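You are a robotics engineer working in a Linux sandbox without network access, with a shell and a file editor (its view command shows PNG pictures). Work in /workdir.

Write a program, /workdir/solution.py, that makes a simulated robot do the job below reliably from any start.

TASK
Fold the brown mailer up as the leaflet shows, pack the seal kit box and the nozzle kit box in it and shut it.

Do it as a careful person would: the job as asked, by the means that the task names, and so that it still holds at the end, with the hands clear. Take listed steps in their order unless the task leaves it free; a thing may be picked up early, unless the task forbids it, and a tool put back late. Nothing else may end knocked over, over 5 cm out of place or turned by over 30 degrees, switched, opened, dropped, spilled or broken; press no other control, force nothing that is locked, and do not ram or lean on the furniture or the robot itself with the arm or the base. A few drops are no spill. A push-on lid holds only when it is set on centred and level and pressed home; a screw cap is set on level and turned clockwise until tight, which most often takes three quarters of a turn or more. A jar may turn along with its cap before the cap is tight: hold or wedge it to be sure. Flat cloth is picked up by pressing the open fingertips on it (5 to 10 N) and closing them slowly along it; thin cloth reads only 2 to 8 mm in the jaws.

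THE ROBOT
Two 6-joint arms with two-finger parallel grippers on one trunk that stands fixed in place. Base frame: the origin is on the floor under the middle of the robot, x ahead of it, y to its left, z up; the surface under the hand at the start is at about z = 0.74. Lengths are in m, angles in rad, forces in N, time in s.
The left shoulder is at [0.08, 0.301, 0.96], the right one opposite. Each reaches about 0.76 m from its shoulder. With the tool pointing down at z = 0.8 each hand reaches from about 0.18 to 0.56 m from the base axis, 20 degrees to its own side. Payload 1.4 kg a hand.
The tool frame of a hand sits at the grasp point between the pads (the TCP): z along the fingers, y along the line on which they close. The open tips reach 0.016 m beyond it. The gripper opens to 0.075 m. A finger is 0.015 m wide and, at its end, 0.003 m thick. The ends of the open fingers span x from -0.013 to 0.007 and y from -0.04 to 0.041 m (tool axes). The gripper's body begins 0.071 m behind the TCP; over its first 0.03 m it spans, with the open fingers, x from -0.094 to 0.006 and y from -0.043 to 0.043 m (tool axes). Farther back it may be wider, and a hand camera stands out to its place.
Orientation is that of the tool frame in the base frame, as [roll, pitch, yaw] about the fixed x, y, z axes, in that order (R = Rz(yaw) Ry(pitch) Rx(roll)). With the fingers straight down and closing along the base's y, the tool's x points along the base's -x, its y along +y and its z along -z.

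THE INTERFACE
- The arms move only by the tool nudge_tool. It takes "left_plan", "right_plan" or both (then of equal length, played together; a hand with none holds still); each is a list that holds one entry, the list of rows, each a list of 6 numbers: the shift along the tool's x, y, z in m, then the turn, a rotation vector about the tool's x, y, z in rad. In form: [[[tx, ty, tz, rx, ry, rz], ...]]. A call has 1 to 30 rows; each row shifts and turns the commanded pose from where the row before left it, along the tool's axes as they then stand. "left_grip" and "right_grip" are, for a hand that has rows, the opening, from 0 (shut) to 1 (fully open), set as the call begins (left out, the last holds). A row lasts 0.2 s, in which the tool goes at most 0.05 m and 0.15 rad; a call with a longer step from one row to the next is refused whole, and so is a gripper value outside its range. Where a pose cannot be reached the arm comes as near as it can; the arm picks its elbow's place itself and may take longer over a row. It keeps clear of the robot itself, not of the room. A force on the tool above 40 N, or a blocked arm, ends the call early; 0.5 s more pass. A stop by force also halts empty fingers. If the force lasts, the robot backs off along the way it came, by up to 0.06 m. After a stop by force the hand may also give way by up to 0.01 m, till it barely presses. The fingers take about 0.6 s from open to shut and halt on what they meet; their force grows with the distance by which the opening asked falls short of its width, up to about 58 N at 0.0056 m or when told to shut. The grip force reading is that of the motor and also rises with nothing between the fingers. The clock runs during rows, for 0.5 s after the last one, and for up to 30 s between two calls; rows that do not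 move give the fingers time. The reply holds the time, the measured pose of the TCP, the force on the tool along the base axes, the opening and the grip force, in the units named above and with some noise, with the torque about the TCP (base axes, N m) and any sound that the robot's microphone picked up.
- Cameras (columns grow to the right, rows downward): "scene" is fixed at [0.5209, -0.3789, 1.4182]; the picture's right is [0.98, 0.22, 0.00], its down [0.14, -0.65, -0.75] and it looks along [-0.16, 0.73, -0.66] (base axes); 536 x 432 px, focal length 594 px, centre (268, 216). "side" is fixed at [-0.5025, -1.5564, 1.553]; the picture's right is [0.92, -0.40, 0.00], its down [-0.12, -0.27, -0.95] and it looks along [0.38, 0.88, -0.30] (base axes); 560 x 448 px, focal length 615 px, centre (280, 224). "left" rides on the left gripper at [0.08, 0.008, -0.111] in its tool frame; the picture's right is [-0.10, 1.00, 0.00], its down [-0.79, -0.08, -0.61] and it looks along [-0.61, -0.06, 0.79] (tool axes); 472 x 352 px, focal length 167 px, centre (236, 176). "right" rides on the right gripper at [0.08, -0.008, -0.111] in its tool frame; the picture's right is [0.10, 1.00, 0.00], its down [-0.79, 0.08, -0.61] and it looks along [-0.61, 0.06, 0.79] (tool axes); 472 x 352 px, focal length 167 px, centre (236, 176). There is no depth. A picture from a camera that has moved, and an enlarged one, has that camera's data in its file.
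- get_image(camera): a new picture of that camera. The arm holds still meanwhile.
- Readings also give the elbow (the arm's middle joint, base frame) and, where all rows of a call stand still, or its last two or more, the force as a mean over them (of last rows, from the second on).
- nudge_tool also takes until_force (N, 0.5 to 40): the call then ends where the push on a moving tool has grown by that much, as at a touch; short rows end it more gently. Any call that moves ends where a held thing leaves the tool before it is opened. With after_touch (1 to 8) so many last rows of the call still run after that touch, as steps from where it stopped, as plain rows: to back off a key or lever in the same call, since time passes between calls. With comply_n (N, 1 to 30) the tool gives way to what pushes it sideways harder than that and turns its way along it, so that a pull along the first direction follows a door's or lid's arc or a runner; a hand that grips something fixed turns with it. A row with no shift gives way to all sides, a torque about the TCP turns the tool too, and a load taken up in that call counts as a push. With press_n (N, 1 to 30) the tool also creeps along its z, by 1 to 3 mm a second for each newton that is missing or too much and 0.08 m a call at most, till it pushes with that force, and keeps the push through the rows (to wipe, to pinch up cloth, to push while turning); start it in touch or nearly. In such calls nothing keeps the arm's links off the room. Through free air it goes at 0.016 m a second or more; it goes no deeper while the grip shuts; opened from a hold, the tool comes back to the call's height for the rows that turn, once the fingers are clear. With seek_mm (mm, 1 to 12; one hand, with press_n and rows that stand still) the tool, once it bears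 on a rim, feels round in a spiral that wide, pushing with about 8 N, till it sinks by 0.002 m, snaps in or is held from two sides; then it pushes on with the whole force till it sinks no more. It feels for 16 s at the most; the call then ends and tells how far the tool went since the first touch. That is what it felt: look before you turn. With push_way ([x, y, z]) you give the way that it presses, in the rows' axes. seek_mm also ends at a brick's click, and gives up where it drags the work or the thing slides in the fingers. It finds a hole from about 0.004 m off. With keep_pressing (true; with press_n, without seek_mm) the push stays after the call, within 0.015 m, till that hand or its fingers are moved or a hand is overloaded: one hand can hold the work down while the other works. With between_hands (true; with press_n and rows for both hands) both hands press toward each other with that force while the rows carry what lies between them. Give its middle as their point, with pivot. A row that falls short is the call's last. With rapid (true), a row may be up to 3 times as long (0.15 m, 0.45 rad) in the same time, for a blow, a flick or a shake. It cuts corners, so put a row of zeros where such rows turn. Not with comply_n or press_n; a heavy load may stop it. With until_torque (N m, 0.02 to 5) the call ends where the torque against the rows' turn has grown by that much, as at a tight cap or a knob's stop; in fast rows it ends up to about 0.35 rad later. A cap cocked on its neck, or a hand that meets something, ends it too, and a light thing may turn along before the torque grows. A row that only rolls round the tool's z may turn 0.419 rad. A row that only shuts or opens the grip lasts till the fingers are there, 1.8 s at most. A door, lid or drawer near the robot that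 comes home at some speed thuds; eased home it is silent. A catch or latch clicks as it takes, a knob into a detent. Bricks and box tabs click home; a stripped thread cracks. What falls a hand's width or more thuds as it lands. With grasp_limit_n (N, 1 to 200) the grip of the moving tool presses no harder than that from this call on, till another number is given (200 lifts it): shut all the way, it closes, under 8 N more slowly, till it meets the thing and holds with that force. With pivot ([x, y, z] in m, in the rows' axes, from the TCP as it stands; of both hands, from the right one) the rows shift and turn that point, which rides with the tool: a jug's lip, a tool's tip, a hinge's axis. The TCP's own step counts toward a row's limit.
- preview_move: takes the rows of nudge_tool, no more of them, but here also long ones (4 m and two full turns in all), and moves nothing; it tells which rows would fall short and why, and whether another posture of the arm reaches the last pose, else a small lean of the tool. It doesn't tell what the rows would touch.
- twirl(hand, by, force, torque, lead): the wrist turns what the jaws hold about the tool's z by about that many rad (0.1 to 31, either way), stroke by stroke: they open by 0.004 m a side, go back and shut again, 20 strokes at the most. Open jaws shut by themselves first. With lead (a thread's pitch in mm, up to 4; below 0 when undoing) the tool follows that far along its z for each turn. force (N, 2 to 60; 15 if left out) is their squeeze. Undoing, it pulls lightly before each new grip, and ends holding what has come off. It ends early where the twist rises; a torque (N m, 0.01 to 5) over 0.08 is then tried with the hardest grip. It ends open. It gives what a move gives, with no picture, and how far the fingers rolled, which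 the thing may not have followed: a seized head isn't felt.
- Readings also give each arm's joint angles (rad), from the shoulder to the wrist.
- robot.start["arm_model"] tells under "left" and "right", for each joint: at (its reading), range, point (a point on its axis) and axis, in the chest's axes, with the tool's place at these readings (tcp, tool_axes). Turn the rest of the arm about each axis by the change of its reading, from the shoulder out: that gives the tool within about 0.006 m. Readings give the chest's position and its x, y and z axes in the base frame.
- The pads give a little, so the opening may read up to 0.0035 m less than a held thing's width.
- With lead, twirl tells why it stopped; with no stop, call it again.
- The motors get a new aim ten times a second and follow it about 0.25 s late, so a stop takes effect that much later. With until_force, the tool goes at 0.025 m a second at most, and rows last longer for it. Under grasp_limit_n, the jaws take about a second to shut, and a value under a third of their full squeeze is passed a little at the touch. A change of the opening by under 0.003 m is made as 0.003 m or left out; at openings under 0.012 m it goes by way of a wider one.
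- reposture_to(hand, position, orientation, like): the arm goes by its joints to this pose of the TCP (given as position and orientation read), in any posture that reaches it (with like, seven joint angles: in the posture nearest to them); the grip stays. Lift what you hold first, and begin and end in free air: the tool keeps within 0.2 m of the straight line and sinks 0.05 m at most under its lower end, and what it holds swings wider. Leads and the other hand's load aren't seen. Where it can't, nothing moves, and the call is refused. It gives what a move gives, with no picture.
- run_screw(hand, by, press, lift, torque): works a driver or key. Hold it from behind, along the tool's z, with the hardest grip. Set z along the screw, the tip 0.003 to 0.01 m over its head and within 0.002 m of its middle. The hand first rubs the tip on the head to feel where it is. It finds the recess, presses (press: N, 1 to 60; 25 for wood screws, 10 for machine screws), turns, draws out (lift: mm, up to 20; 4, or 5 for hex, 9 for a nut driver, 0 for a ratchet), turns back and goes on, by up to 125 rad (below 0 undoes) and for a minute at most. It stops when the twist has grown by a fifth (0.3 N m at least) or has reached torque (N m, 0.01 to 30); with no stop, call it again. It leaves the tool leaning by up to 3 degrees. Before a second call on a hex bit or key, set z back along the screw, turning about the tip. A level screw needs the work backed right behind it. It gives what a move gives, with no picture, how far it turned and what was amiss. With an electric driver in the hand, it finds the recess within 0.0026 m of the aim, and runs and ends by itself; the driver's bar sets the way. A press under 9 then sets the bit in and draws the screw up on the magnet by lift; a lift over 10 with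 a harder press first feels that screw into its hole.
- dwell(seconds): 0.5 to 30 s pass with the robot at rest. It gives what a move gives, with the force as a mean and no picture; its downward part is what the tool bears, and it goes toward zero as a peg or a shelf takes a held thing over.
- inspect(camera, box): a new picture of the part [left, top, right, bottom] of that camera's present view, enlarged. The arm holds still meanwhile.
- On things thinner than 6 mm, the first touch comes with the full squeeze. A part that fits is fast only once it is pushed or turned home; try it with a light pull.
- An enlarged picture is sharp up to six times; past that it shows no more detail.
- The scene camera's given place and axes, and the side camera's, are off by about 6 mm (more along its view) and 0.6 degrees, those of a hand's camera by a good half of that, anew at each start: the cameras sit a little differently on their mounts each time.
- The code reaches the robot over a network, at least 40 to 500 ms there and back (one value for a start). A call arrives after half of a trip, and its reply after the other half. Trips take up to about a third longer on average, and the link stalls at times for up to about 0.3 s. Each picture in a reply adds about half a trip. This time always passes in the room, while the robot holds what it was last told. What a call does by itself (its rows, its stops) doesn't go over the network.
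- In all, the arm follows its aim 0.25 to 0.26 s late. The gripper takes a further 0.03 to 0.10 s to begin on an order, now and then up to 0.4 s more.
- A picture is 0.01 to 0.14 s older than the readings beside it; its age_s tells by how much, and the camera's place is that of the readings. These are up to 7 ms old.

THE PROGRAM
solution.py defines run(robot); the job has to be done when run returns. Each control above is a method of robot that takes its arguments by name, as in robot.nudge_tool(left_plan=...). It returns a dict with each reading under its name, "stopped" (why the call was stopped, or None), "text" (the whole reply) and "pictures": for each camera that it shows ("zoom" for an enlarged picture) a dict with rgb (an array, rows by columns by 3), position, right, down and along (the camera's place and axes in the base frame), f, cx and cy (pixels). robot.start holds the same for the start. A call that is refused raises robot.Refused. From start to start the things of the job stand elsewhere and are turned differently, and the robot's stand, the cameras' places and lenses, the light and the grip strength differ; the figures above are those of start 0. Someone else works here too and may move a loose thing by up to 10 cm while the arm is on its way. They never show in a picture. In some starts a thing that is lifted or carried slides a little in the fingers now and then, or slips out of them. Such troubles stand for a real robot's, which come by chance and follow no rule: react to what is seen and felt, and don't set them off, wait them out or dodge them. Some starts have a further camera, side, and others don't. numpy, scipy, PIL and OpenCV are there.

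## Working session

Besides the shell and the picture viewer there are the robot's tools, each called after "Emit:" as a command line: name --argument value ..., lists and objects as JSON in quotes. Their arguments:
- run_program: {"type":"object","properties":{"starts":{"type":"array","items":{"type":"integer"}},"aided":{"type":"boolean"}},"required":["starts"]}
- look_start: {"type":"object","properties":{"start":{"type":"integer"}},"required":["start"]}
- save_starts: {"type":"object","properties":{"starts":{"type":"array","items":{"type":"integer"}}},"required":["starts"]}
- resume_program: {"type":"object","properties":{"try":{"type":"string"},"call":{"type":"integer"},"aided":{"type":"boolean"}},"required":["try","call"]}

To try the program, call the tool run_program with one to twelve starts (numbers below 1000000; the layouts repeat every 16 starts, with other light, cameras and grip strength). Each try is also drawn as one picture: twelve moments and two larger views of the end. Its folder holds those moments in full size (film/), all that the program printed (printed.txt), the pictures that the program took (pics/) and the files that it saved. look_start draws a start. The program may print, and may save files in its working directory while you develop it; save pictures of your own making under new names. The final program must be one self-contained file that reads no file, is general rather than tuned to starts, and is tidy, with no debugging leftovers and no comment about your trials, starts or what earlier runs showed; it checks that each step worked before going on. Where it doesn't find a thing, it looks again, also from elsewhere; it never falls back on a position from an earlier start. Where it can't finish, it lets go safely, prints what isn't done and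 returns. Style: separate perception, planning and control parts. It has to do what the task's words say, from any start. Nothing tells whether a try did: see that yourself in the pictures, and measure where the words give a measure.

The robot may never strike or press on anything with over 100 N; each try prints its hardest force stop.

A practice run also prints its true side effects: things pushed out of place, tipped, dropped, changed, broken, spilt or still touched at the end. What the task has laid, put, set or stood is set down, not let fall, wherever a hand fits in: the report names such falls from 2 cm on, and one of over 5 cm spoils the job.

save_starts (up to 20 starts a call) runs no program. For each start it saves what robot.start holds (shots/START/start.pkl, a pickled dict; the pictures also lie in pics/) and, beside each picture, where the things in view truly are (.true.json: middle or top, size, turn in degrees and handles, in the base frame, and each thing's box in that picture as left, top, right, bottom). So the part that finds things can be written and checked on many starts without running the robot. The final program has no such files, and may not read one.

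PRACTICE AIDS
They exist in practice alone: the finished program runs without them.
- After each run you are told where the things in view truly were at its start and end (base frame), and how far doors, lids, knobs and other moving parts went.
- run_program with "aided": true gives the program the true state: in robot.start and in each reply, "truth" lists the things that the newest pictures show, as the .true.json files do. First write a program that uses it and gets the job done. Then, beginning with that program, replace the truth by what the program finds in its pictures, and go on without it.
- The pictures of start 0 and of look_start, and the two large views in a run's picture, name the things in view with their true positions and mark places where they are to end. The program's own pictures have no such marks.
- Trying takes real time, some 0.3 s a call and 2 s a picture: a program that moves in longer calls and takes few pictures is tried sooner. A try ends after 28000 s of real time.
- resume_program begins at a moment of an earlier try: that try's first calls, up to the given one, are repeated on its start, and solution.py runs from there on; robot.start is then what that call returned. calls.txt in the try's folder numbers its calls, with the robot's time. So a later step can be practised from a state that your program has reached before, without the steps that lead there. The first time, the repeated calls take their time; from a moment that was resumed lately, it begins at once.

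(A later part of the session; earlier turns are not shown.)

```bash
cd /workdir && cat p/a_base.py p/b_arm.py p/c_mailer.py p/d_calib.py
```

```text
"""Fold the brown mailer, pack the two kit boxes in it and shut it.

Parts: geometry (arms, mailer), perception, planning, control, and the job itself.
Lengths are in mm and angles in degrees, except for joint angles (rad) and at the robot's interface.
A pose is a 4x4 matrix. A hand's pose has the tool's axes and sits midway between the fingertips.
"""
import itertools
import re
from dataclasses import dataclass, field, replace
from functools import cached_property, lru_cache

import cv2
import numpy as np
from scipy import ndimage
from scipy.optimize import least_squares
from scipy.spatial import ConvexHull, cKDTree
from scipy.spatial.transform import Rotation

HANDS = ("left", "right")
OTHER = {"left": "right", "right": "left"}
X, Y, Z = np.eye(3)
TABLE_Z = 740.0


class Trouble(Exception):
    """A step of the job cannot be done or did not work."""


# ======================================================================================
# Geometry: poses and solids. These functions take stacks of poses as well as single ones.
# ======================================================================================

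def vec(*values):
    return np.array(values, float)


def unit(v):
    return v / np.linalg.norm(v, axis=-1, keepdims=True)


def sin(degrees):
    return np.sin(np.radians(degrees))


def cos(degrees):
    return np.cos(np.radians(degrees))


def wrap(degrees, period=360):
    return (degrees + period / 2) % period - period / 2


def heading(degrees):
    return np.stack([cos(degrees), sin(degrees), np.zeros_like(degrees)], -1)


SKEW = np.cross(np.eye(3)[:, None], np.eye(3)).transpose(0, 2, 1).reshape(3, 9)


def rotation(axis, rad):
    """The pose of a turn about a unit axis through the origin."""
    k = (axis @ SKEW).reshape(np.shape(axis)[:-1] + (3, 3))
    rad = np.asarray(rad, float)[..., None, None]
    return pose(axes=np.eye(3) + np.sin(rad) * k + (1 - np.cos(rad)) * (k @ k))


def turn(axis, degrees):
    return rotation(axis, np.radians(degrees))


def from_rotvec(v):
    return pose(axes=cv2.Rodrigues(np.asarray(v, float))[0])


def to_rotvec(p):
    return Rotation.from_matrix(p[..., :3, :3]).as_rotvec()


def pose(point=(0, 0, 0), axes=np.eye(3)):
    result = np.zeros(np.broadcast_shapes(np.shape(point)[:-1], axes.shape[:-2]) + (4, 4))
    result[..., :3, :3], result[..., :3, 3], result[..., 3, 3] = axes[..., :3, :3], point, 1
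    return result


def place_of(p):
    return p[..., :3, 3]


def inverse(p):
    return pose(axes=p.swapaxes(-1, -2)) @ pose(-place_of(p))


def apply(p, points):
    points = np.asarray(points)
    return points @ p[..., :3, :3].swapaxes(-1, -2) + (place_of(p) if points.ndim == 1 else p[..., None, :3, 3])


def on_table(x, y, yaw):
    return pose(np.stack([x, y, np.full(np.shape(x), TABLE_Z)], -1), turn(Z, yaw))


def yaw_of(p):
    return np.degrees(np.arctan2(p[..., 1, 0], p[..., 0, 0]))


def blend(a, b, t):
    return pose(place_of(a + t * (b - a)), a @ from_rotvec(t * to_rotvec(inverse(a) @ b)))


def apart(a, b):
    """Distance and angle between two poses."""
    cosine = ((a * b)[..., :3, :3].sum((-1, -2)) - 1) / 2
    return np.linalg.norm(place_of(a - b), axis=-1), np.degrees(np.arccos(np.clip(cosine, -1, 1)))


def grid(*ranges):
    """Every combination of the given values, one array for each range."""
    return [values.ravel() for values in np.meshgrid(*(np.asarray(r, float) for r in ranges), indexing="ij")]


def along_edges(corners, step, closed=True):
    """Points on a polygon's edges, at most `step` apart."""
    corners = np.asarray(corners, float)
    ends = np.roll(corners, -1, 0) if closed else corners[1:]
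    return np.vstack([np.linspace(a, b, int(np.linalg.norm(b - a) / step) + 1, endpoint=False)
                      for a, b in zip(corners, ends)])


def block(low, high):
    return np.array(list(itertools.product(*zip(low, high))), float)


def rod(start, end, radius):
    start, end = vec(*start), vec(*end)
    way = unit(end - start)
    ring = apply(turn(way, np.arange(22.5, 360, 45)), unit(np.cross(way, X if abs(way[0]) < .8 else Y))) * radius * 1.05
    return np.vstack([start + ring, end + ring])


class Solid:
    """A union of convex pieces, with points on its edges and a table of distances around it."""

    def __init__(self, pieces, step, cell, reach):
        self.hulls, self.cell, self.reach = [ConvexHull(corners) for corners in pieces], cell, reach
        points = []
        for corners, hull in zip(pieces, self.hulls):
            points.append(corners[hull.vertices])
            for face, (simplex, neighbours) in enumerate(zip(hull.simplices, hull.neighbors)):
                for k, other in enumerate(neighbours):
                    if other > face and hull.equations[face, :3] @ hull.equations[other, :3] < .999:
                        points.append(along_edges(corners[np.delete(simplex, k)], step, False)[1:])
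        self.points = np.unique(np.vstack(points).round(1), axis=0)
        self.low = self.points.min(0) - reach - cell

    @cached_property
    def table(self):
        x, y, z = np.ix_(*(np.arange(a, b + self.reach + 2 * self.cell, self.cell, dtype=np.float32)
                           for a, b in zip(self.low, self.points.max(0))))
        table = np.float32(self.reach)
        for hull in self.hulls:
            piece = np.float32(-np.inf)
            for a, b, c, d in np.unique(hull.equations.round(4), axis=0).astype(np.float32):
                piece = np.maximum(piece, a * x + b * y + (c * z + d))
            table = np.minimum(table, piece)
        return table

    def distance(self, places, points):
        """Least signed distance of the points from the solid at each of its places, `reach` at the most."""
        if not len(points):
            return np.full(places.shape[:-2], float(self.reach))
        to_cells = (pose(self.cell / 2 - self.low) @ inverse(places))[..., :3, :].astype(np.float32) / self.cell
        cells = (to_cells @ np.c_[points, np.ones(len(points))].T.astype(np.float32)).astype(np.int32)
        return self.table.ravel()[np.ravel_multi_index(tuple(np.moveaxis(cells, -2, 0)), self.table.shape, "clip")].min(-1)


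# ======================================================================================
# Geometry: the arms
# ======================================================================================

SHOULDER = {"left": vec(60, 300, 960), "right": vec(60, -300, 960)}
MIRROR = {"left": -1, "right": 1}
UPPER_ARM, FOREARM, WRIST_DROP = 264.0, vec(245, 0, 60), 74.0
TCP_TO_TIP = 16.0
TIP_TO_WRIST = vec(-44, 0, -166.3 - TCP_TO_TIP)
TOOL_DOWN = turn(Y, 180)
JOINT_LOW = vec(-2.583, -1.535, .035, -1.535, .035, -2.059)
JOINT_HIGH = vec(3.019, 2.059, 3.054, 1.535, 3.106, 2.059)
JOINT_STIFFNESS = vec(80, 80, 80, 10, 10, 10) * 1000      # N mm / rad
FULL_OPENING = 75.0
TIP_HALF_WIDTH, TIP_THICKNESS = 6.0, 2.3


def links(hand, q, stretch=(0, 0)):
    """Poses of the upper arm, the forearm, the wrist and the hand at joint angles q."""
    s, q = MIRROR[hand], np.moveaxis(q, -1, 0)
    upper = pose(SHOULDER[hand]) @ rotation(Z, s * q[0]) @ pose(20 * X) @ rotation(Y, q[1])
    fore = upper @ pose((UPPER_ARM + stretch[0]) * Z) @ rotation(Y, q[2] - np.pi / 2)
    wrist = fore @ pose(FOREARM + stretch[1] * X) @ rotation(Y, q[3] - np.pi / 2) @ pose(-WRIST_DROP * Z)
    tool = wrist @ rotation(X, -s * (q[4] - np.pi / 2)) @ rotation(Z, -s * q[5]) @ TOOL_DOWN @ pose(-TIP_TO_WRIST)
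    return upper, fore, wrist, tool


def forward(hand, q):
    return links(hand, q)[3]


def solve(hand, target):
    """Joint angles for a hand pose."""
    s = MIRROR[hand]
    w = np.moveaxis(apply(target, TIP_TO_WRIST) - SHOULDER[hand], -1, 0)
    swing = np.arctan2(w[1], w[0])
    m = np.moveaxis(rotation(Z, -swing) @ target @ TOOL_DOWN, (-2, -1), (0, 1))
    lean, pitch, roll = -np.arcsin(np.clip(m[1, 2], -1, 1)), np.arctan2(m[0, 2], m[2, 2]), np.arctan2(m[1, 0], m[1, 1])
    out, up = np.hypot(w[0], w[1]) - 20 + WRIST_DROP * np.sin(pitch), w[2] + WRIST_DROP * np.cos(pitch)
    fore = np.linalg.norm(FOREARM)
    bend = np.arccos(np.clip((out ** 2 + up ** 2 - UPPER_ARM ** 2 - fore ** 2) / (2 * UPPER_ARM * fore), -1, 1))
    q1 = np.arctan2(out, up) - np.arctan2(fore * np.sin(bend), UPPER_ARM + fore * np.cos(bend))
    q2 = bend + np.arctan2(FOREARM[2], FOREARM[0])
    return np.stack([s * swing, q1, q2, pitch + np.pi - q1 - q2, np.pi / 2 - s * lean, -s * roll], -1)


def joint_margin(q):
    """How far the joints are from their limits and the elbow from straight (rad; below 0: out of reach)."""
    return np.minimum(np.minimum(q - JOINT_LOW, JOINT_HIGH - q).min(-1), (q[..., 2] - .45) / 2)


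def joint_axes(hand, q):
    """Directions of the six joint axes, a point on each, and the hand's pose."""
    s = MIRROR[hand]
    upper, fore, wrist, tool = links(hand, q)
    side = upper[:3, 1]
    axes = np.array([s * Z, side, side, side, -s * wrist[:3, 0], s * tool[:3, 2]])
    points = np.array([SHOULDER[hand], place_of(upper), place_of(fore), apply(fore, FOREARM), place_of(wrist), place_of(wrist)])
    return axes, points, tool


def give(hand, q, force, at, moment):
    """How far the soft joints yield when this point of the hand exerts this force, and the hand this moment."""
    axes, points, tool = joint_axes(hand, q)
    return (np.cross(axes, apply(tool, at) - points) @ force + axes @ moment) / JOINT_STIFFNESS


def gravity_torque(hand, q):
    """The joints' load in N m."""
    axes, o, tool = joint_axes(hand, q)
    masses = [(1.2, (o[1] + o[2]) / 2, 2), (1.0, (o[2] + o[3]) / 2, 3), (.45, (o[3] + o[4]) / 2, 4),
              (.4, o[4], 5), (.7, apply(tool, (-40, 0, -106)), 6)]
    torque = np.zeros(6)
    for mass, centre, carried_by in masses:
        lever = (centre - o[:carried_by]) / 1000
        torque[:carried_by] += 9.81 * mass * (lever[:, 0] * axes[:carried_by, 1] - lever[:, 1] * axes[:carried_by, 0])
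    return torque


def finger_pieces():
    """A finger, its pad in the plane y = 0 and its back toward +y."""
    def slab(outline):
        thickness = np.interp([-z for _, z in outline], [0, 31, 82], [TIP_THICKNESS, 7.5, 21])
        return np.array([(x, y, z) for (x, z), t in zip(outline, thickness) for y in (0, t)])
    return [slab([(6.3, 0), (-6, 0), (-31, -31), (6.3, -31)]),
            slab([(6.3, -31), (-31, -31), (-63, -63), (-63, -87), (6.3, -87)]),
            slab([(-63, -63), (-94, -73), (-94, -87), (-63, -87)])]


def palm_pieces(hand):
    y = -8 * MIRROR[hand]
    return [block((-94, -43, -117), (6, 43, -87)), rod((-44, 0, -116), (-44, 0, -211), 29),
            block((-94, -10, -146), (-73, 10, -116)), block((72, y - 14, -150), (102, y + 14, -120)),
            block((-15, y - 5, -146), (80, y + 5, -130))]


FINGER = Solid(finger_pieces(), 20, 1, 48)
PALM = {hand: Solid(palm_pieces(hand), 25, 2.5, 60) for hand in HANDS}
WRIST = Solid([rod((8, 0, 0), (70, 0, 0), 29), block((20, -30, 0), (50, 30, 74)), rod((0, -35, 74), (0, 35, 74), 32)], 25, 4, 76)
FORE = Solid([rod((0, -40, 0), (0, 40, 0), 40), rod((30, 0, 58), (245, 0, 60), 30)], 25, 4, 76)
TRUNK_FRONT, TRUNK_TOP = 152.0, 853.0


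def finger_parts(tool, opening):
    """Solids with their places."""
    shift = pose(np.multiply.outer(opening / 2, Y))
    return [(FINGER, tool @ shift), (FINGER, tool @ np.diag([1., -1, 1, 1]) @ shift)]


def arm_parts(hand, q, opening):
    """Two fingers, the palm, the wrist and the forearm."""
    _, fore, wrist, tool = links(hand, q)
    return finger_parts(tool, opening) + [(PALM[hand], tool), (WRIST, wrist), (FORE, fore)]


def parts_points(parts):
    return np.concatenate([apply(places, solid.points) for solid, places in parts], -2)


def arm_points(parts):
    """Points on the hand, and points on the wrist and forearm."""
    return parts_points(parts[:3]).reshape(-1, 3), parts_points(parts[3:]).reshape(-1, 3)


def parts_distance(parts, points):
    return np.min([solid.distance(places, points) for solid, places in parts], 0)




# ======================================================================================
# Geometry: the mailer
# Its frame lies on the table under the middle of the floor panel: x to the right, y toward the lid.
# ======================================================================================

BOARD = 3.0
HALF_DEPTH, WALL_HEIGHT = 51.5, 63.1
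EAR_X, OUTER_X, TOP_X, INNER_X, INNER_END = 85.0, 88.0, 151.3, 158.0, 218.4
LID_Y, WING_X, TUCK_Y, TUCK_END = 114.6, 76.5, 214.0, 271.0
SIDES = {"left": -1, "right": 1}


@dataclass
class Panel:
    """One stiff panel: its outline on the flat blank and the crease that joins it to its parent."""
    outline: np.ndarray
    parent: str = None
    hinge: tuple = (0, 0)
    outward: tuple = (0, 1)

    def __post_init__(self):
        self.outline = np.array(self.outline, float)
        if cv2.contourArea(self.outline.astype(np.float32), True) < 0:
            self.outline = self.outline[::-1]
        self.out, self.pivot = vec(*self.outward, 0), vec(*self.hinge, BOARD / 2)
        self.axis = np.cross(self.out, Z)
        lattice = np.stack(grid(*[np.arange(-120, 120, 6)] * 2), 1) @ turn(Z, 17)[:2, :2] + self.outline.mean(0)
        inside = [p for p in lattice if cv2.pointPolygonTest(self.outline.astype(np.float32), p, True) > 2]
        flat = np.vstack([along_edges(self.outline, 4), np.reshape(inside, (-1, 2))])
        self.points = np.c_[flat, np.full(len(flat), BOARD / 2)]

    def covers(self, points):
        """Whether these points of the flat blank lie within the panel's hull."""
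        sides = ConvexHull(self.outline).equations
        return (points @ sides[:, :2].T + sides[:, 2] < 0).all(-1)

    def fold(self, angle):
        return pose(self.pivot) @ turn(self.axis, angle) @ pose(-self.pivot)


def symmetric(half):
    return half + [(-x, y) for x, y in reversed(half)]


def make_panels():
    notch = [(11, -LID_Y), (9.5, -109.1), (5.5, -105.1), (.1, -103.6)]
    panels = {
        "floor": Panel(symmetric([(OUTER_X, -HALF_DEPTH), (OUTER_X, HALF_DEPTH)])),
        "front": Panel(symmetric([(85.3, -HALF_DEPTH), (85.3, -LID_Y)] + notch), "floor", (0, -HALF_DEPTH), (0, -1)),
        "back": Panel(symmetric([(85.3, HALF_DEPTH), (85.3, LID_Y), (77.5, LID_Y)]), "floor", (0, HALF_DEPTH)),
        "lid": Panel(symmetric([(77.5, LID_Y), (77.5, 117.6), (77.5, 208), (77.5, 214.5), (72.3, 214.5)]), "back", (0, LID_Y)),
        "tuck": Panel(symmetric([(72.3, 214.5), (72.3, 250), (70.6, 257.5), (66, 264.5), (58.8, 269.3),
                                 (51.5, TUCK_END)]), "lid", (0, TUCK_Y))}
    ear = vec((85.3, 54.7), (131.8, 54.7), (131.8, 96.5), (107, 111), (85.3, 112.3))
    wing = vec((77.5, 117.6), (84, 118.1), (92.5, 120.7), (103.7, 127.7), (113, 136), (121.8, 146.5),
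               (130.6, 159.5), (130.6, 188.5), (77.5, 208))
    outer = vec((OUTER_X, -53), (TOP_X, -53), (TOP_X, -48.6), (TOP_X, 48.6), (TOP_X, 53), (OUTER_X, 53))
    top = vec((TOP_X, -48.6), (INNER_X, -48.3), (INNER_X, 48.3), (TOP_X, 48.6))
    inner = vec((INNER_X, -48.3), (INNER_END, -45.6), (INNER_END, -10.5), (221.2, -8), (221.2, 8),
                (INNER_END, 10.5), (INNER_END, 45.6), (INNER_X, 48.3))
    for side, s in SIDES.items():
        for name, outline, parent, hinge_x in [
                ("front ear", ear * (1, -1), "front", EAR_X), ("back ear", ear, "back", EAR_X),
                ("wing", wing, "lid", WING_X), ("outer", outer, "floor", OUTER_X),
                ("top", top, side + " outer", TOP_X), ("inner", inner, side + " top", INNER_X)]:
            panels[f"{side} {name}"] = Panel(outline * (s, 1), parent, (s * hinge_x, 0), (s, 0))
    return panels


PANELS = make_panels()


def panel_poses(angles):
    """Where each panel of the flat blank has gone at these crease angles, in the mailer's frame."""
    poses = {"floor": np.eye(4)}
    for name, panel in PANELS.items():
        if panel.parent:
            angle = angles.get(name, 0)
            poses[name] = poses[panel.parent] @ panel.fold(angle) if angle else poses[panel.parent]
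    return poses


def card_points(angles, names=PANELS):
    poses = panel_poses(angles)
    return np.vstack([np.zeros((0, 3))] + [apply(poses[name], PANELS[name].points) for name in names])


# ======================================================================================
# Perception: where the hands truly are
# ======================================================================================

class ArmModel:
    """Maps an arm's readings to the true pose of its hand and camera, and true poses to commands.

    Parameters: joint offsets (6), shift (3) and tilt (2) of the shoulder, link lengths (2), sag per load (4),
    play in the wrist (2), shift (3) and turn (3) of the camera on its mount.
    """
    USUAL = np.r_[[0] * 10, -.012, -1.7, -2, .0005, 0, .004, .003, .002, .001, [0] * 6]
    SPREAD = np.r_[[.05] * 6, [12] * 3, [.015] * 2, 2, 2, .001, .001, .003, .004, .0015, .0015, [4] * 3, [.006] * 3]
    LAG = vec(.0018, .0006, .0006, .0006, .001, 0)

    def __init__(self, hand, mount):
        self.hand, self.mount, self.values = hand, mount, self.USUAL.copy()

    def tool(self, q, values=None, load=None):
        v = self.values if values is None else values
        load = gravity_torque(self.hand, q) if load is None else load
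        q = q + v[:6]
        q[..., 1:5] += v[13:17] * (load[..., 1:5] - (7, 5, 0, 0))
        q[..., 3:5] += v[17:19] * np.tanh(load[..., 3:5] / .03)
        base = pose(SHOULDER[self.hand] + v[6:9]) @ rotation(X, v[9]) @ rotation(Y, v[10]) @ pose(-SHOULDER[self.hand])
        return base @ links(self.hand, q, v[11:13])[3]

    def camera(self, q, values=None, load=None):
        v = self.values if values is None else values
        return self.tool(q, v, load) @ pose(v[19:22]) @ self.mount @ from_rotvec(v[22:25])

    def command(self, target):
        """The joint readings at which the hand is truly at this pose."""
        aim = target
        for _ in range(4):
            q = solve(self.hand, aim)
            aim = forward(self.hand, q) @ inverse(self.tool(q)) @ target
        return solve(self.hand, aim)
```

```bash
cd /workdir && cat p/f_plan.py
```

```text
# ======================================================================================
# Planning: what is where, and clear ways for the arms
# ======================================================================================

class Ground:
    """Heights of whatever stands round the work place, as a map of the table's plane."""
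    CELL, LOW, SHAPE = 10.0, vec(-200, -900), (130, 180)

    def __init__(self, heights, table):
        self.heights, self.table = heights, table
        self.tops = np.full(self.SHAPE, -1000.0)
        for cells, drop in ((1, 0), (2, 15), (3, 40)):
            spread = cv2.dilate(heights, cv2.getStructuringElement(cv2.MORPH_ELLIPSE, (2 * cells + 1,) * 2))
            self.tops = np.maximum(self.tops, np.where(spread > 0, TABLE_Z + spread - drop, -1000))

    @classmethod
    def centres(cls):
        return np.stack(np.indices(cls.SHAPE), -1) * cls.CELL + cls.LOW

    def at(self, values, points):
        cells = np.rint((points[..., :2] - self.LOW) / self.CELL).astype(int)
        return values.ravel()[np.ravel_multi_index((cells[..., 0], cells[..., 1]), self.SHAPE, "clip")]

    def clearance(self, points):
        return (points[..., 2] - self.at(self.tops, points)).min(-1)


@dataclass
class Kit:
    """A box to be packed. Its frame lies in the middle of its bottom, x along its length."""
    size: tuple
    place: np.ndarray = None

    def solid(self):
        length, width, height = self.size
        return Solid([block((-length / 2, -width / 2, 0), (length / 2, width / 2, height))], 8, 2, 30)


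@dataclass
class Scene:
    """The mailer's pose and crease angles, what lies in it (points in its frame), and the surroundings."""
    mailer: np.ndarray
    angles: dict
    ground: Ground
    contents: np.ndarray = field(default_factory=lambda: np.zeros((0, 3)))

    def points(self):
        return apply(self.mailer, np.vstack([card_points(self.angles), self.contents]))


def room_clearance(parts, ground):
    """Room left between an arm and the table, the things on it and the robot's own trunk."""
    fingers, rest = parts_points(parts[:2]), parts_points(parts[2:])
    both = np.concatenate([fingers, rest], -2)
    trunk = np.maximum(both[..., 0] - TRUNK_FRONT, both[..., 2] - TRUNK_TOP).min(-1) - 20
    return np.minimum(np.minimum(trunk, rest[..., 2].min(-1) - TABLE_Z - 4), ground.clearance(both))


def arm_gap(parts, other):
    """Room left between an arm and the points of the other one, beyond what the robot insists on."""
    hand, arm = other
    return np.min([parts_distance(parts[:2], hand) - 12, parts_distance(parts[2:3], hand) - 22, parts_distance(parts[3:], hand) - 32,
                   parts_distance(parts[:3], arm) - 32, parts_distance(parts[3:], arm) - 50], 0)


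class Router:
    """Finds ways through free air for one arm while everything else stands still."""
    ROOM = 12

    def __init__(self, hand, opening, scene, other_arm, load=None):
        self.hand, self.opening, self.ground, self.other_arm = hand, opening, scene.ground, other_arm
        self.card, self.load = scene.points(), load
        self.random = np.random.default_rng(0)

    def clearance(self, q, stride=3):
        parts = arm_parts(self.hand, q, self.opening)
        room = [parts_distance(parts, self.card[::stride]) - BOARD / 2, room_clearance(parts, self.ground) + 8,
                arm_gap(parts, self.other_arm) + 8, place_of(parts[2][1])[..., 2] - TABLE_Z,
                np.where(joint_margin(q) > .05, np.inf, -100)]
        if self.load:
            solid, grip = self.load
            places = parts[2][1] @ grip
            points = apply(places, solid.points)
            room += [solid.distance(places, self.card[::stride]), self.ground.clearance(points),
                     points[..., 2].min(-1) - TABLE_Z]
        return np.min(room, 0)

    def way_out(self, q, bends=2):
        """Corner points of the way from a tight place into free air that keeps the most room, in few straight pieces."""
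        tool, steps = forward(self.hand, q), np.arange(0, 160, 6.0)
        here = self.clearance(q[None], 1)[0]
        if here > self.ROOM + 3:
            return [q]
        ways = vec(*[(0, 0, -1)] + [way for way in itertools.product((0, 1, -1), (0, 1, -1), (-3, -1.2, -.3)) if any(way[:2])])
        ways = np.vstack([unit(ways) @ tool[:3, :3].T, Z])
        paths = solve(self.hand, pose(ways[:, None] * steps[:, None]) @ tool)
        room = np.array([self.clearance(path, 1) for path in paths])
        least = np.minimum.accumulate(np.c_[room[:, 1], room[:, 1:]], 1)
        score = np.minimum(least - here, 2) - .004 * steps - .1 * np.linalg.norm(ways - ways[0], axis=1)[:, None]
        usable = least > min(here - 1.5, 3)
        done = usable & (room > self.ROOM + 3)
        if done.any():
            return [q, paths.reshape(-1, 6)[np.where(done, score, -np.inf).argmax()]]
        usable[:, :2] = False
        if not bends or not usable.any():
            raise Trouble(f"the {self.hand} hand has no clear way in or out")
        return [q] + self.way_out(paths.reshape(-1, 6)[np.where(usable, score + room + .05 * steps, -np.inf).argmax()], bends - 1)

    @staticmethod
    def line(a, b):
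        return np.linspace(a, b, int(np.abs((b - a) * (5, 5, 4, 3, 2.5, 1.2)).sum() * 6) + 2)

    def free(self, a, b):
        return self.clearance(self.line(a, b)).min() > self.ROOM

    def connect(self, start, goal):
        """Corner points of a way between two postures, found by growing a tree from each."""
        if self.free(start, goal):
            return [start, goal]
        trees = [[(start, None)], [(goal, None)]]
        for attempt in range(1200):
            aim = start + self.random.random() * (goal - start) + self.random.normal(0, .25 + attempt / 1500, 6)
            ends = []
            for tree in trees[::1 if attempt % 2 else -1]:
                near = min(tree, key=lambda node: np.abs(node[0] - aim).sum())
                line = self.line(near[0], aim)
                reached = np.argmin(np.r_[self.clearance(line)[1:] > self.ROOM, False])
                if not reached:
                    break
                tree.append((line[reached], near))
                ends.append(line[reached])
                aim = ends[0]
            if len(ends) == 2 and np.allclose(*ends):
                return self.shorten(self.branch(trees[0][-1])[::-1] + self.branch(trees[1][-1])[1:])
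        raise Trouble(f"the {self.hand} arm has no clear way")

    @staticmethod
    def branch(node):
        return [node[0]] + (Router.branch(node[1]) if node[1] else [])

    def shorten(self, corners):
        for _ in range(3):
            points = [p for a, b in zip(corners, corners[1:]) for p in np.linspace(a, b, 3, endpoint=False)] + corners[-1:]
            corners, at = points[:1], 0
            while at < len(points) - 1:
                at = next((k for k in range(len(points) - 1, at + 1, -1) if self.free(points[at], points[k])), at + 1)
                corners.append(points[at])
        return corners

    def route(self, start, goal):
        """Hand poses for the way through free air, and for the way in to the goal."""
        leave, arrive = self.way_out(start), self.way_out(goal)[::-1]
        corners = self.connect(leave[-1], arrive[0])
        through = leave + [q for a, b in zip(corners, corners[1:]) for q in self.line(a, b)[1:]]
        return forward(self.hand, np.array(through)), forward(self.hand, np.array(arrive))


# ======================================================================================
# Planning: choosing among ways to make a stroke
# ======================================================================================

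@dataclass
class Strokes:
    """Candidates for one stroke of a hand, in the mailer's frame. Axis 0 counts candidates, axis 1 stations.

    `states` are the crease angles at each station. The fingertips may touch the panels in `touched`,
    and the whole fingers those in `held`.
    """
    tools: np.ndarray
    openings: np.ndarray
    states: list
    cost: np.ndarray
    touched: tuple = ()
    held: tuple = ()
    notes: dict = field(default_factory=dict)

    def __post_init__(self):
        self.openings = np.broadcast_to(self.openings, self.tools.shape[:2]).astype(float)
        self.cost = np.broadcast_to(self.cost, len(self.tools)).astype(float)

    def __len__(self):
        return len(self.tools)

    def __getitem__(self, which):
        return replace(self, tools=self.tools[which], openings=self.openings[which], cost=self.cost[which],
                       notes={name: values[which] for name, values in self.notes.items()})

    def keep(self, room, least, enough, weight):
        """Drops the candidates with too little room and charges the others for what they lack."""
        return replace(self, cost=self.cost + weight * (1 - np.minimum(room / enough, 1)) ** 2)[room >= least]

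    def __add__(self, other):
        def both(a, b):
            return np.concatenate([a, b])
        return replace(self, tools=both(self.tools, other.tools), openings=both(self.openings, other.openings),
                       cost=both(self.cost, other.cost), notes={name: both(self.notes[name], other.notes[name]) for name in self.notes})

    def first_notes(self):
        return {name: values[0] for name, values in self.notes.items()}

    def best(self, count):
        return self[np.argsort(self.cost)[:count]]


def clear_of_card(strokes, hand, contents):
    """The candidates whose hand touches the card only where it should."""
    room = np.full(len(strokes), np.inf)
    for station in np.argsort(-np.abs(np.arange(len(strokes.states)) - len(strokes.states) / 2)):
        alive = np.flatnonzero(room >= 1)
        state = strokes.states[station]
        others = [name for name in PANELS if name not in strokes.touched + strokes.held]
        apart_from, touched = np.vstack([card_points(state, others), contents]), card_points(state, strokes.touched)
        everything = np.vstack([card_points(state), contents])[::3]
        for some in np.array_split(alive, len(alive) // 200 + 1) if len(alive) else ():
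            tools = strokes.tools[some, station]
            fingers = finger_parts(tools, strokes.openings[some, station])
            tips = cKDTree(np.vstack([place_of(places) for _, places in fingers]))
            near = np.vstack([apart_from[tips.query(apart_from, distance_upper_bound=125)[0] < 125],
                              touched[tips.query(touched)[0] > 18]])
            room[some] = np.min([room[some], parts_distance(fingers, near) - BOARD / 2,
                                 (PALM[hand].distance(tools, everything) - BOARD / 2) * .6 - 1], 0)
    return strokes.keep(room, 1, 8, 3)


def within_reach(strokes, hand, mailer):
    margin = joint_margin(solve(hand, mailer @ strokes.tools)).min(1)
    return strokes.keep(margin, .08, .3, 1.5)


def clear_of_room(strokes, hand, scene):
    parts = arm_parts(hand, solve(hand, scene.mailer @ strokes.tools), strokes.openings)
    return strokes.keep(room_clearance(parts, scene.ground).min(1), 0, 15, 1.5)


def arm_clear_of_card(strokes, hand, scene):
    room = np.full(len(strokes), np.inf)
    for station, state in enumerate(strokes.states):
        parts = arm_parts(hand, solve(hand, scene.mailer @ strokes.tools[:, station]), 0.0)
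        room = np.minimum(room, parts_distance(parts[3:], apply(scene.mailer, card_points(state)[::5])))
    return strokes.keep(room, 8, 20, 1)


def feasible(strokes, hand, scene):
    """The candidates that this arm can make, cheapest first."""
    strokes = clear_of_room(within_reach(strokes, hand, scene.mailer), hand, scene)
    return arm_clear_of_card(clear_of_card(strokes, hand, scene.contents).best(300), hand, scene).best(300)


def swept_points(strokes, hand, mailer, until=None):
    """Points on the arm through the stations of the first candidate."""
    parts = arm_parts(hand, solve(hand, mailer @ strokes.tools[0, :until]), strokes.openings[0, :until])
    return arm_points(parts)


def clear_of_arm(strokes, hand, mailer, other_arm):
    parts = arm_parts(hand, solve(hand, mailer @ strokes.tools[:, 0]), strokes.openings[:, 0])
    return strokes.keep(arm_gap(parts, other_arm), 0, 20, 1.5)
```

```bash
cd /workdir && cat p/g_strokes.py
```

```text
# ======================================================================================
# Planning: the strokes that fold the card
# ======================================================================================

UPRIGHT = 95        # a wall is stood up a little past the vertical


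def sprung_back(bend):
    """The angle at which a crease comes to rest after being held at this one."""
    return .65 * max(bend - 12, 0)


@dataclass
class Roll:
    """One hand raises a flap: a finger pins the card behind the crease while the other carries the edge round.

    The hand leans over and back several times, and takes the edge higher up on its finger each time.
    """
    flap: str
    length: float           # from the crease to the edge that is pushed
    spots: tuple            # places along the crease
    lean: float
    end: float
    held: tuple
    rest: float = 0.0       # the flap's angle before the lean

    @property
    def behind(self):
        """How far behind the crease the card is pinned."""
        return min(FULL_OPENING - 4.5 - self.length * cos(max(self.rest - 12, 0)), 20)

    def carried(self, lean):
        """The angle to which the flap is carried if its edge does not slide on the finger."""
        return min(self.end, lean + np.degrees(np.arcsin(min(1, sin(self.rest) + self.behind / self.length * sin(lean)))))

    def opening(self, lean, angle):
        return max(self.behind * cos(lean) + self.length * cos(angle - lean), BOARD)

    def tool(self, notes, lean, opening, height=0.0):
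        """The hand's pose, and the point of it that pins the card."""
        panel = PANELS[self.flap]
        spot, flip, pitch = (np.asarray(notes[name]) for name in ("spot", "flip", "pitch"))
        across = np.multiply.outer(flip, panel.axis)
        upright = pose(axes=np.stack([across, np.cross(-Z, across), np.broadcast_to(-Z, across.shape)], -1))
        pin = np.stack([TIP_HALF_WIDTH * np.sign(pitch), -np.sign(upright[..., :3, 1] @ panel.out) * opening / 2, 0 * flip], -1)
        on_card = panel.pivot - self.behind * panel.out + np.multiply.outer(spot, np.abs(panel.axis)) + (BOARD / 2 + height) * Z
        return pose(on_card) @ turn(panel.axis, lean) @ upright @ turn(Y, -pitch) @ pose(-pin), pin

    def strokes(self, angles):
        notes = dict(zip(("spot", "flip", "pitch"), grid(self.spots, (1, -1), np.arange(-40, 46, 5))))
        first, last = replace(self, rest=angles[self.flap]), replace(self, rest=sprung_back(self.end) / 2)
        lean, rest = self.lean, sprung_back(self.end)
        stations = [(first, 0, FULL_OPENING, 30, first.rest), (first, -3, FULL_OPENING, 0, first.rest),
                    (first, lean, self.opening(lean, lean), 0, lean), (last, 0, FULL_OPENING, 0, last.rest),
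                    (last, lean, last.opening(lean, self.end), 0, self.end), (last, lean / 2, FULL_OPENING, 5, rest)]
        return Strokes(np.stack([station[0].tool(notes, *station[1:4])[0] for station in stations], 1),
                       [station[2] for station in stations], [{**angles, self.flap: station[4]} for station in stations],
                       (notes["pitch"] / 35) ** 2, held=self.held, notes=notes)


def edge_grasps(notes, y, outward):
    """Hand poses that take a panel of the flat blank by its faces, over an edge that runs along x."""
    across = np.multiply.outer(notes["flip"], X)
    inward = np.broadcast_to(-outward * Y, across.shape)
    axes = np.stack([across, np.cross(inward, across), inward], -1)
    return pose(np.multiply.outer(notes["x"], X) + (0, y, BOARD / 2), axes) @ turn(Y, notes["pitch"])


def wall_holds(angles):
    """Ways to take the raised front wall by its faces."""
    notes = dict(zip(("x", "flip", "pitch"), grid((-50, -28, 28, 50), (1, -1), (-30, -15, 0, 15, 30))))
    states = [{**angles, "front": angle} for angle in [np.clip(angles["front"], 80, 90)] * 2 + [UPRIGHT] * 2]
    tools = np.stack([panel_poses(state)["front"] @ edge_grasps(notes, 24 - LID_Y, -1) for state in states], 1)
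    tools[:, [0, -1]] = tools[:, [0, -1]] @ pose(-40 * Z)
    return Strokes(tools, 26, states, (notes["pitch"] / 35) ** 2 + (notes["x"] / 100) ** 2, held=("front",), notes=notes)


@lru_cache
def attitudes(most_lean=60):
    """Hand orientations all round, leaning up to so far from straight down, with their leans."""
    rows = [(lean, toward, roll) for lean in np.arange(0, most_lean + 1, 10.0)
            for toward in np.linspace(0, 360, max(1, round(28 * sin(lean))), endpoint=False) for roll in range(0, 360, 15)]
    lean, toward, roll = np.array(rows).T
    return turn(heading(toward + 90), lean) @ turn(Z, roll) @ TOOL_DOWN, lean


def crease_moment(flap, angle, rest):
    """What it takes to hold a crease at this angle, in N mm."""
    panel = PANELS[flap]
    length = np.ptp(panel.outline[np.abs((panel.outline - panel.hinge) @ panel.outward) < 2] @ panel.axis[:2])
    return .022 * length * max(0, angle - max(rest, sprung_back(angle)))


def shank(pad, back):
    """Points along the edges of the lower part of the fingers; pad and back scale a finger's thickness along y."""
    return np.vstack([along_edges([(x0, y * TIP_THICKNESS, 0), (x1, y * 7.5, -31), (x2, y * 16, -63)], 3.5, False)
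                      for x0, x1, x2 in ((6.3, 6.3, 6.3), (-6, -31, -63)) for y in (pad, back)])


def from_behind(flap, place, axes, spot, points, gap=0.0):
    """Poses with these axes at which the points just touch the outer face of a panel, their origin behind `spot`."""
    axes = pose(axes=inverse(place) @ axes)
    points = points @ axes[..., :3, :3].swapaxes(-1, -2)
    depth = np.where(PANELS[flap].covers(points[..., :2] + spot[..., None, :]), points[..., 2], 0).max(-1)
    return place @ pose(np.concatenate([spot, -(depth + gap)[..., None]], -1), axes)


@dataclass
class Sweep:
    """The shut fingers push a flap round its crease from behind while the other hand holds the card down."""
    flap: str
    spots: tuple            # where the fingertips push, as points of the flat blank
    end: float
    angles: dict

    def state(self, angle):
        return {**self.angles, self.flap: angle}

    def axes(self, notes, angle):
        crease = panel_poses(self.angles)[self.flap][:3, :3] @ PANELS[self.flap].axis
        return turn(crease, notes["follow"] * (angle - self.angles[self.flap])) @ notes["axes"]

    def tool(self, notes, angle, gap=0.0):
        return from_behind(self.flap, panel_poses(self.state(angle))[self.flap], self.axes(notes, angle), notes["spot"], shank(1, -1), gap)

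    def normal(self, angle):
        return panel_poses(self.state(angle))[self.flap][:3, 2]

    def force(self, notes, angle):
        panel = PANELS[self.flap]
        lever = (notes["spot"] - panel.hinge) @ panel.outward
        return crease_moment(self.flap, angle, self.angles[self.flap]) / lever * self.normal(angle)

    def strokes(self):
        axes, _ = attitudes()
        which, spot, follow = grid(range(len(axes)), range(len(self.spots)), (0, .2, .4, .6))
        notes = {"axes": axes[which.astype(int)], "spot": vec(*self.spots)[spot.astype(int)], "follow": follow}
        stations = [(self.angles[self.flap], 8)] + [(angle, 0) for angle in np.linspace(self.angles[self.flap], self.end, 5)]
        tips_lead = np.all([self.axes(notes, angle)[:, :3, 2] @ self.normal(angle) > sin(np.interp(angle, (0, 110), (-25, 12)))
                            for angle, _ in stations], 0)
        notes = {name: values[tips_lead] for name, values in notes.items()}
        tools = np.stack([self.tool(notes, *station) for station in stations], 1)
        return Strokes(tools, 0, [self.state(angle) for angle, _ in stations],
                       (1 + tools[:, :, 2, 2]).mean(1) + .2 * spot[tips_lead] + .5 * notes["follow"], held=(self.flap,), notes=notes)


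@dataclass
class Hoist:
    """One hand takes the raised tuck flap, draws the lid and the back wall up by it and bows the wall over."""
    angles: dict
    DEPTH = 30
    FARTHEST = 8            # the station at which the crease is left to set

    def stations(self, lean):
        """Angles of back wall, lid and tuck flap, and the force across the lid."""
        way = [(self.angles["back"], 0, lean, 0), (15, 6, lean, 1), (35, 7, lean, 1.2), (55, 7, lean, 1.3), (75, 7, lean / 2, 1.4),
               (95, 6, 0, 1.6), (114, 5, 5, 1.8), (130, 5, 15, 1.9), (146, 5, 28, 2), (115, 2, 12, .8), (88, 0, 0, 0)]
        return [(back, lid, 90 + lean - back - lid, force) for back, lid, lean, force in way]

    def state(self, station):
        return {**self.angles, **dict(zip(("back", "lid", "tuck"), station))}

    def tool(self, notes, station):
        return panel_poses(self.state(station))["tuck"] @ edge_grasps(notes, TUCK_END - self.DEPTH, 1)

    @staticmethod
    def force(station):
        return apply(turn(X, station[0] + station[1]), (0, .5, station[3]))

    def strokes(self, lean):
        notes = dict(zip(("x", "flip", "pitch"), grid((-30, 0, 30), (1, -1), (-30, -15, 0, 15, 30))))
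        notes["lean"] = np.full(len(notes["x"]), float(lean))
        stations = self.stations(lean)
        stations = stations[:1] + stations + stations[-1:]
        tools = np.stack([self.tool(notes, station) for station in stations], 1)
        tools[:, [0, -1]] = tools[:, [0, -1]] @ pose(-(self.DEPTH + 10) * Z)
        return Strokes(tools, [56, 56] + [BOARD] * (len(stations) - 3) + [30], [self.state(station) for station in stations],
                       (notes["pitch"] / 30) ** 2 + (notes["x"] / 40) ** 2 + (lean / 30) ** 2, held=("tuck",), notes=notes)


@dataclass
class Wrap:
    """One finger scoops a side up and rolls its inner wall over; the other backs the outer wall for the pinch."""
    side: str
    angles: dict

    def stations(self):
        """Angle of the outer wall, fold of the inner wall against it, the hand's lean, and its opening unless that follows."""
        rise = [(outer, 0, lean, 0) for outer, lean in np.linspace((self.angles[self.side + " outer"], 55), (92, 45), 6)]
        return rise + [(92, 15, 45, 25), (91, 35, 45, 55), (90, 55, 45, 75), (90, 74, 45, None), (90, 90, 40, None),
                       (90, 105, 34, None), (90, 120, 27, None), (90, 135, 18, None), (90, 150, 8, None),
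                       (90, 160, 5, None), (90, 167, 3, None), (90, 174, 1, None), (90, 180, 0, None)]

    def state(self, station):
        top = np.interp(station[1], (0, 110, 160, 180), (0, 98, 98, 90))
        return {**self.angles, self.side + " outer": station[0], self.side + " top": top, self.side + " inner": station[1] - top}

    def tool(self, notes, station, gap=0.0):
        """The hand's pose and opening."""
        s, (_, _, lean, opening), flip, flap = SIDES[self.side], station, np.asarray(notes["flip"]), self.side + " inner"
        axes = turn(Y, s * lean) @ turn(Z, 90 * s * flip) @ TOOL_DOWN @ turn(Y, notes["pitch"])
        reach = np.interp(station[1], (120, 150), (199, 214))      # pushed high up, the tab would jam on the floor
        spot = np.stack([np.full(flip.shape, s * reach), notes["y"]], -1)
        finger = shank(0, 1) * np.stack([flip ** 0, flip, flip ** 0], -1)[..., None, :]
        tool = from_behind(flap, panel_poses(self.state(station))[flap], axes, spot, finger, gap)
        if opening is None:
            opening = np.minimum((OUTER_X + BOARD / 2 - s * tool[..., 0, 3]) / cos(lean), FULL_OPENING)
        return tool @ pose(np.multiply.outer(-flip * opening / 2, Y)), opening + 0 * flip

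    def force(self, station):
        outer, fold, _, opening = station
        return turn(PANELS[self.side + " outer"].axis, outer + fold)[:3, 2] * (0 if opening is None else 1.8 if fold else .7)

    def rolled(self, tool, angle):
        """The pinching hand, rolled inward about the wall's top edge. That drags the inner wall down into its slot."""
        edge = vec(SIDES[self.side] * (OUTER_X + BOARD / 2), 0, WALL_HEIGHT + BOARD / 2)
        return pose(edge) @ turn(Y, -SIDES[self.side] * angle) @ pose(-edge) @ tool

    def strokes(self):
        notes = dict(zip(("y", "flip", "pitch"), grid(range(-24, 13, 3), (1, -1), range(-40, 41, 5))))
        stations = self.stations()[::2]
        tools, openings = (np.stack(part, 1) for part in zip(self.tool(notes, stations[0], 7), *(self.tool(notes, station) for station in stations)))
        tools = np.concatenate([pose(35 * SIDES[self.side] * X + 8 * Z) @ tools[:, :1], tools, self.rolled(tools[:, -1:], 10)], 1)
        states = [self.angles] * 2 + [self.state(station) for station in stations + stations[-1:]]
        return Strokes(tools, np.c_[openings[:, 0], openings, openings[:, -1] + 20], states,
                       (notes["pitch"] / 35) ** 2 + (notes["y"] / 30) ** 2, touched=("floor",),
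                       held=tuple(f"{self.side} {name}" for name in ("outer", "top", "inner", "front ear", "back ear")), notes=notes)


def rocked(side, angle):
    """The mailer's place when it is tipped onto one side, which bends that side's crease against the table."""
    edge = vec(SIDES[side] * OUTER_X, 0, 0)
    return pose(edge + min(angle / 5, 3) * Z) @ turn(Y, SIDES[side] * angle) @ pose(-edge)


def ear_holds(wall, side, angles):
    """Ways to stand the front or back wall upright by one of its ears."""
    ear, outward = f"{side} {wall} ear", PANELS[wall].outward[1]
    notes = dict(zip(("x", "flip", "pitch"), grid(SIDES[side] * vec(112, 119), (1, -1), range(-60, 61, 5))))
    states = [angles] * 2 + [{**angles, wall: angle, ear: 90} for angle in ((angles[wall] + UPRIGHT) / 2, UPRIGHT, UPRIGHT)]
    tools = np.stack([panel_poses(state)[ear] @ edge_grasps(notes, outward * 91, outward) for state in states], 1)
    tools[:, [0, -1]] = tools[:, [0, -1]] @ pose(-32 * Z)
    return Strokes(tools, (24, 24, BOARD, BOARD, 24), states, (1 + tools[:, :, 2, 2]).mean(1), held=(ear,), notes=notes)


def kit_moves(kit, level, scene):
    """Ways to take a kit box across its width and lay it in the middle of the mailer, `level` above its floor."""
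    notes = dict(zip(("flip", "pitch", "turn"), grid((0, 180), range(-55, 56, 5), (0, 180))))
    grasps = pose(np.multiply.outer(5 + TIP_HALF_WIDTH * np.abs(sin(notes["pitch"])), Z)) @ turn(Z, notes["flip"]) @ TOOL_DOWN @ turn(Y, notes["pitch"])
    taken = inverse(scene.mailer) @ kit.place @ grasps
    placed = pose((0, -3, BOARD + level), turn(Z, notes["turn"])) @ grasps
    over = pose((75 - level) * Z) @ placed
    width = kit.size[1]
    return Strokes(np.stack([pose(45 * Z) @ taken, taken, over, placed, placed, over], 1),
                   (FULL_OPENING, FULL_OPENING, width, width, width + 8, width + 8), [scene.angles] * 6,
                   (notes["pitch"] / 35) ** 2, touched=("floor",), notes=notes)


def pins(spots, states):
    """Ways to hold the card down with the shut fingertips. Each spot is a point, with a cost for holding there."""
    axes, lean = (values[::2] for values in attitudes(40))
    spot, which = (values.astype(int) for values in grid(range(len(spots)), range(len(axes))))
    spots, axes = vec(*spots)[spot], axes[which]
    corner = -np.clip(axes[:, 2, :3] * 8, -1, 1) * (TIP_HALF_WIDTH, TIP_THICKNESS, 0)
    tools = pose(spots[:, :3], axes) @ pose(-corner)
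    return Strokes(np.repeat(tools[:, None], len(states), 1), 0, states, spots[:, 3] + (lean[which] / 45) ** 2,
                   touched=("floor",) + tuple(f"{side} {name}" for side in SIDES for name in ("outer", "top", "inner")), notes={"at": corner})


def wall_pinches(states):
    """Ways to hold the mailer still by its front wall."""
    notes = dict(zip(("x", "flip", "pitch"), grid((-58, -45, -28, 28, 45, 58), (1, -1), range(-45, 46, 15))))
    tools = panel_poses({"front": 90})["front"] @ edge_grasps(notes, 24 - LID_Y, -1)
    return Strokes(np.repeat(tools[:, None], len(states), 1), 22, states, (notes["pitch"] / 45) ** 2, held=("front",))


def choose_hold(routes, scene):
    """The first of these routes, each a list of places, along which a hand can lead the mailer; that hand and its hold."""
    holds = wall_holds(scene.angles)
    clear = {hand: clear_of_card(holds, hand, scene.contents) for hand in HANDS}
    for places in map(np.array, routes):
        options = []
        for hand, hold in clear.items():
            tools = np.concatenate([hold.tools[:, :1], places @ hold.tools[:, 1:2], places[-1] @ hold.tools[:, 2:]], 1)
            moved = replace(hold, tools=tools, openings=hold.openings[0, 0])
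            options.append((hand, clear_of_room(within_reach(moved, hand, scene.mailer), hand, scene).best(1)))
        options = [option for option in options if len(option[1])]
        if options:
            return places, *min(options, key=lambda option: option[1].cost[0])
    raise Trouble("no arm can lead the mailer that way")


def choose_pair(strokes, holds, scene, until=None):
    """The hand and candidate for a stroke, and the candidate for the other hand to hold the card meanwhile."""
    best, least = None, np.inf
    for hand in HANDS:
        options = feasible(strokes, hand, scene)
        holders = feasible(holds, OTHER[hand], scene) if len(options) else []
        log('   options', hand, len(options), options.cost[:1], len(holders))
        for number in np.unique(np.geomspace(1, len(options), 14).astype(int) - 1) if len(holders) else ():
            option = options[number:number + 1]
            if option.cost[0] + holders.cost[0] < least:
                hold = clear_of_arm(holders, OTHER[hand], scene.mailer, swept_points(option, hand, scene.mailer, until)).best(1)
                if len(hold) and option.cost[0] + hold.cost[0] < least:
                    best, least = (hand, option, hold), option.cost[0] + hold.cost[0]
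    if best is None:
        raise Trouble("the arms cannot make the stroke together")
    return best


def choose(kinds, scene):
    """Of several kinds of stroke, each with its candidates: the kind, the hand and the candidate that do best."""
    options = [(kind, hand, feasible(strokes, hand, scene)[:1]) for kind, strokes in kinds for hand in HANDS]
    options = [option for option in options if len(option[2])]
    if not options:
        raise Trouble("no arm can make the stroke")
    return min(options, key=lambda option: option[2].cost[0])
```

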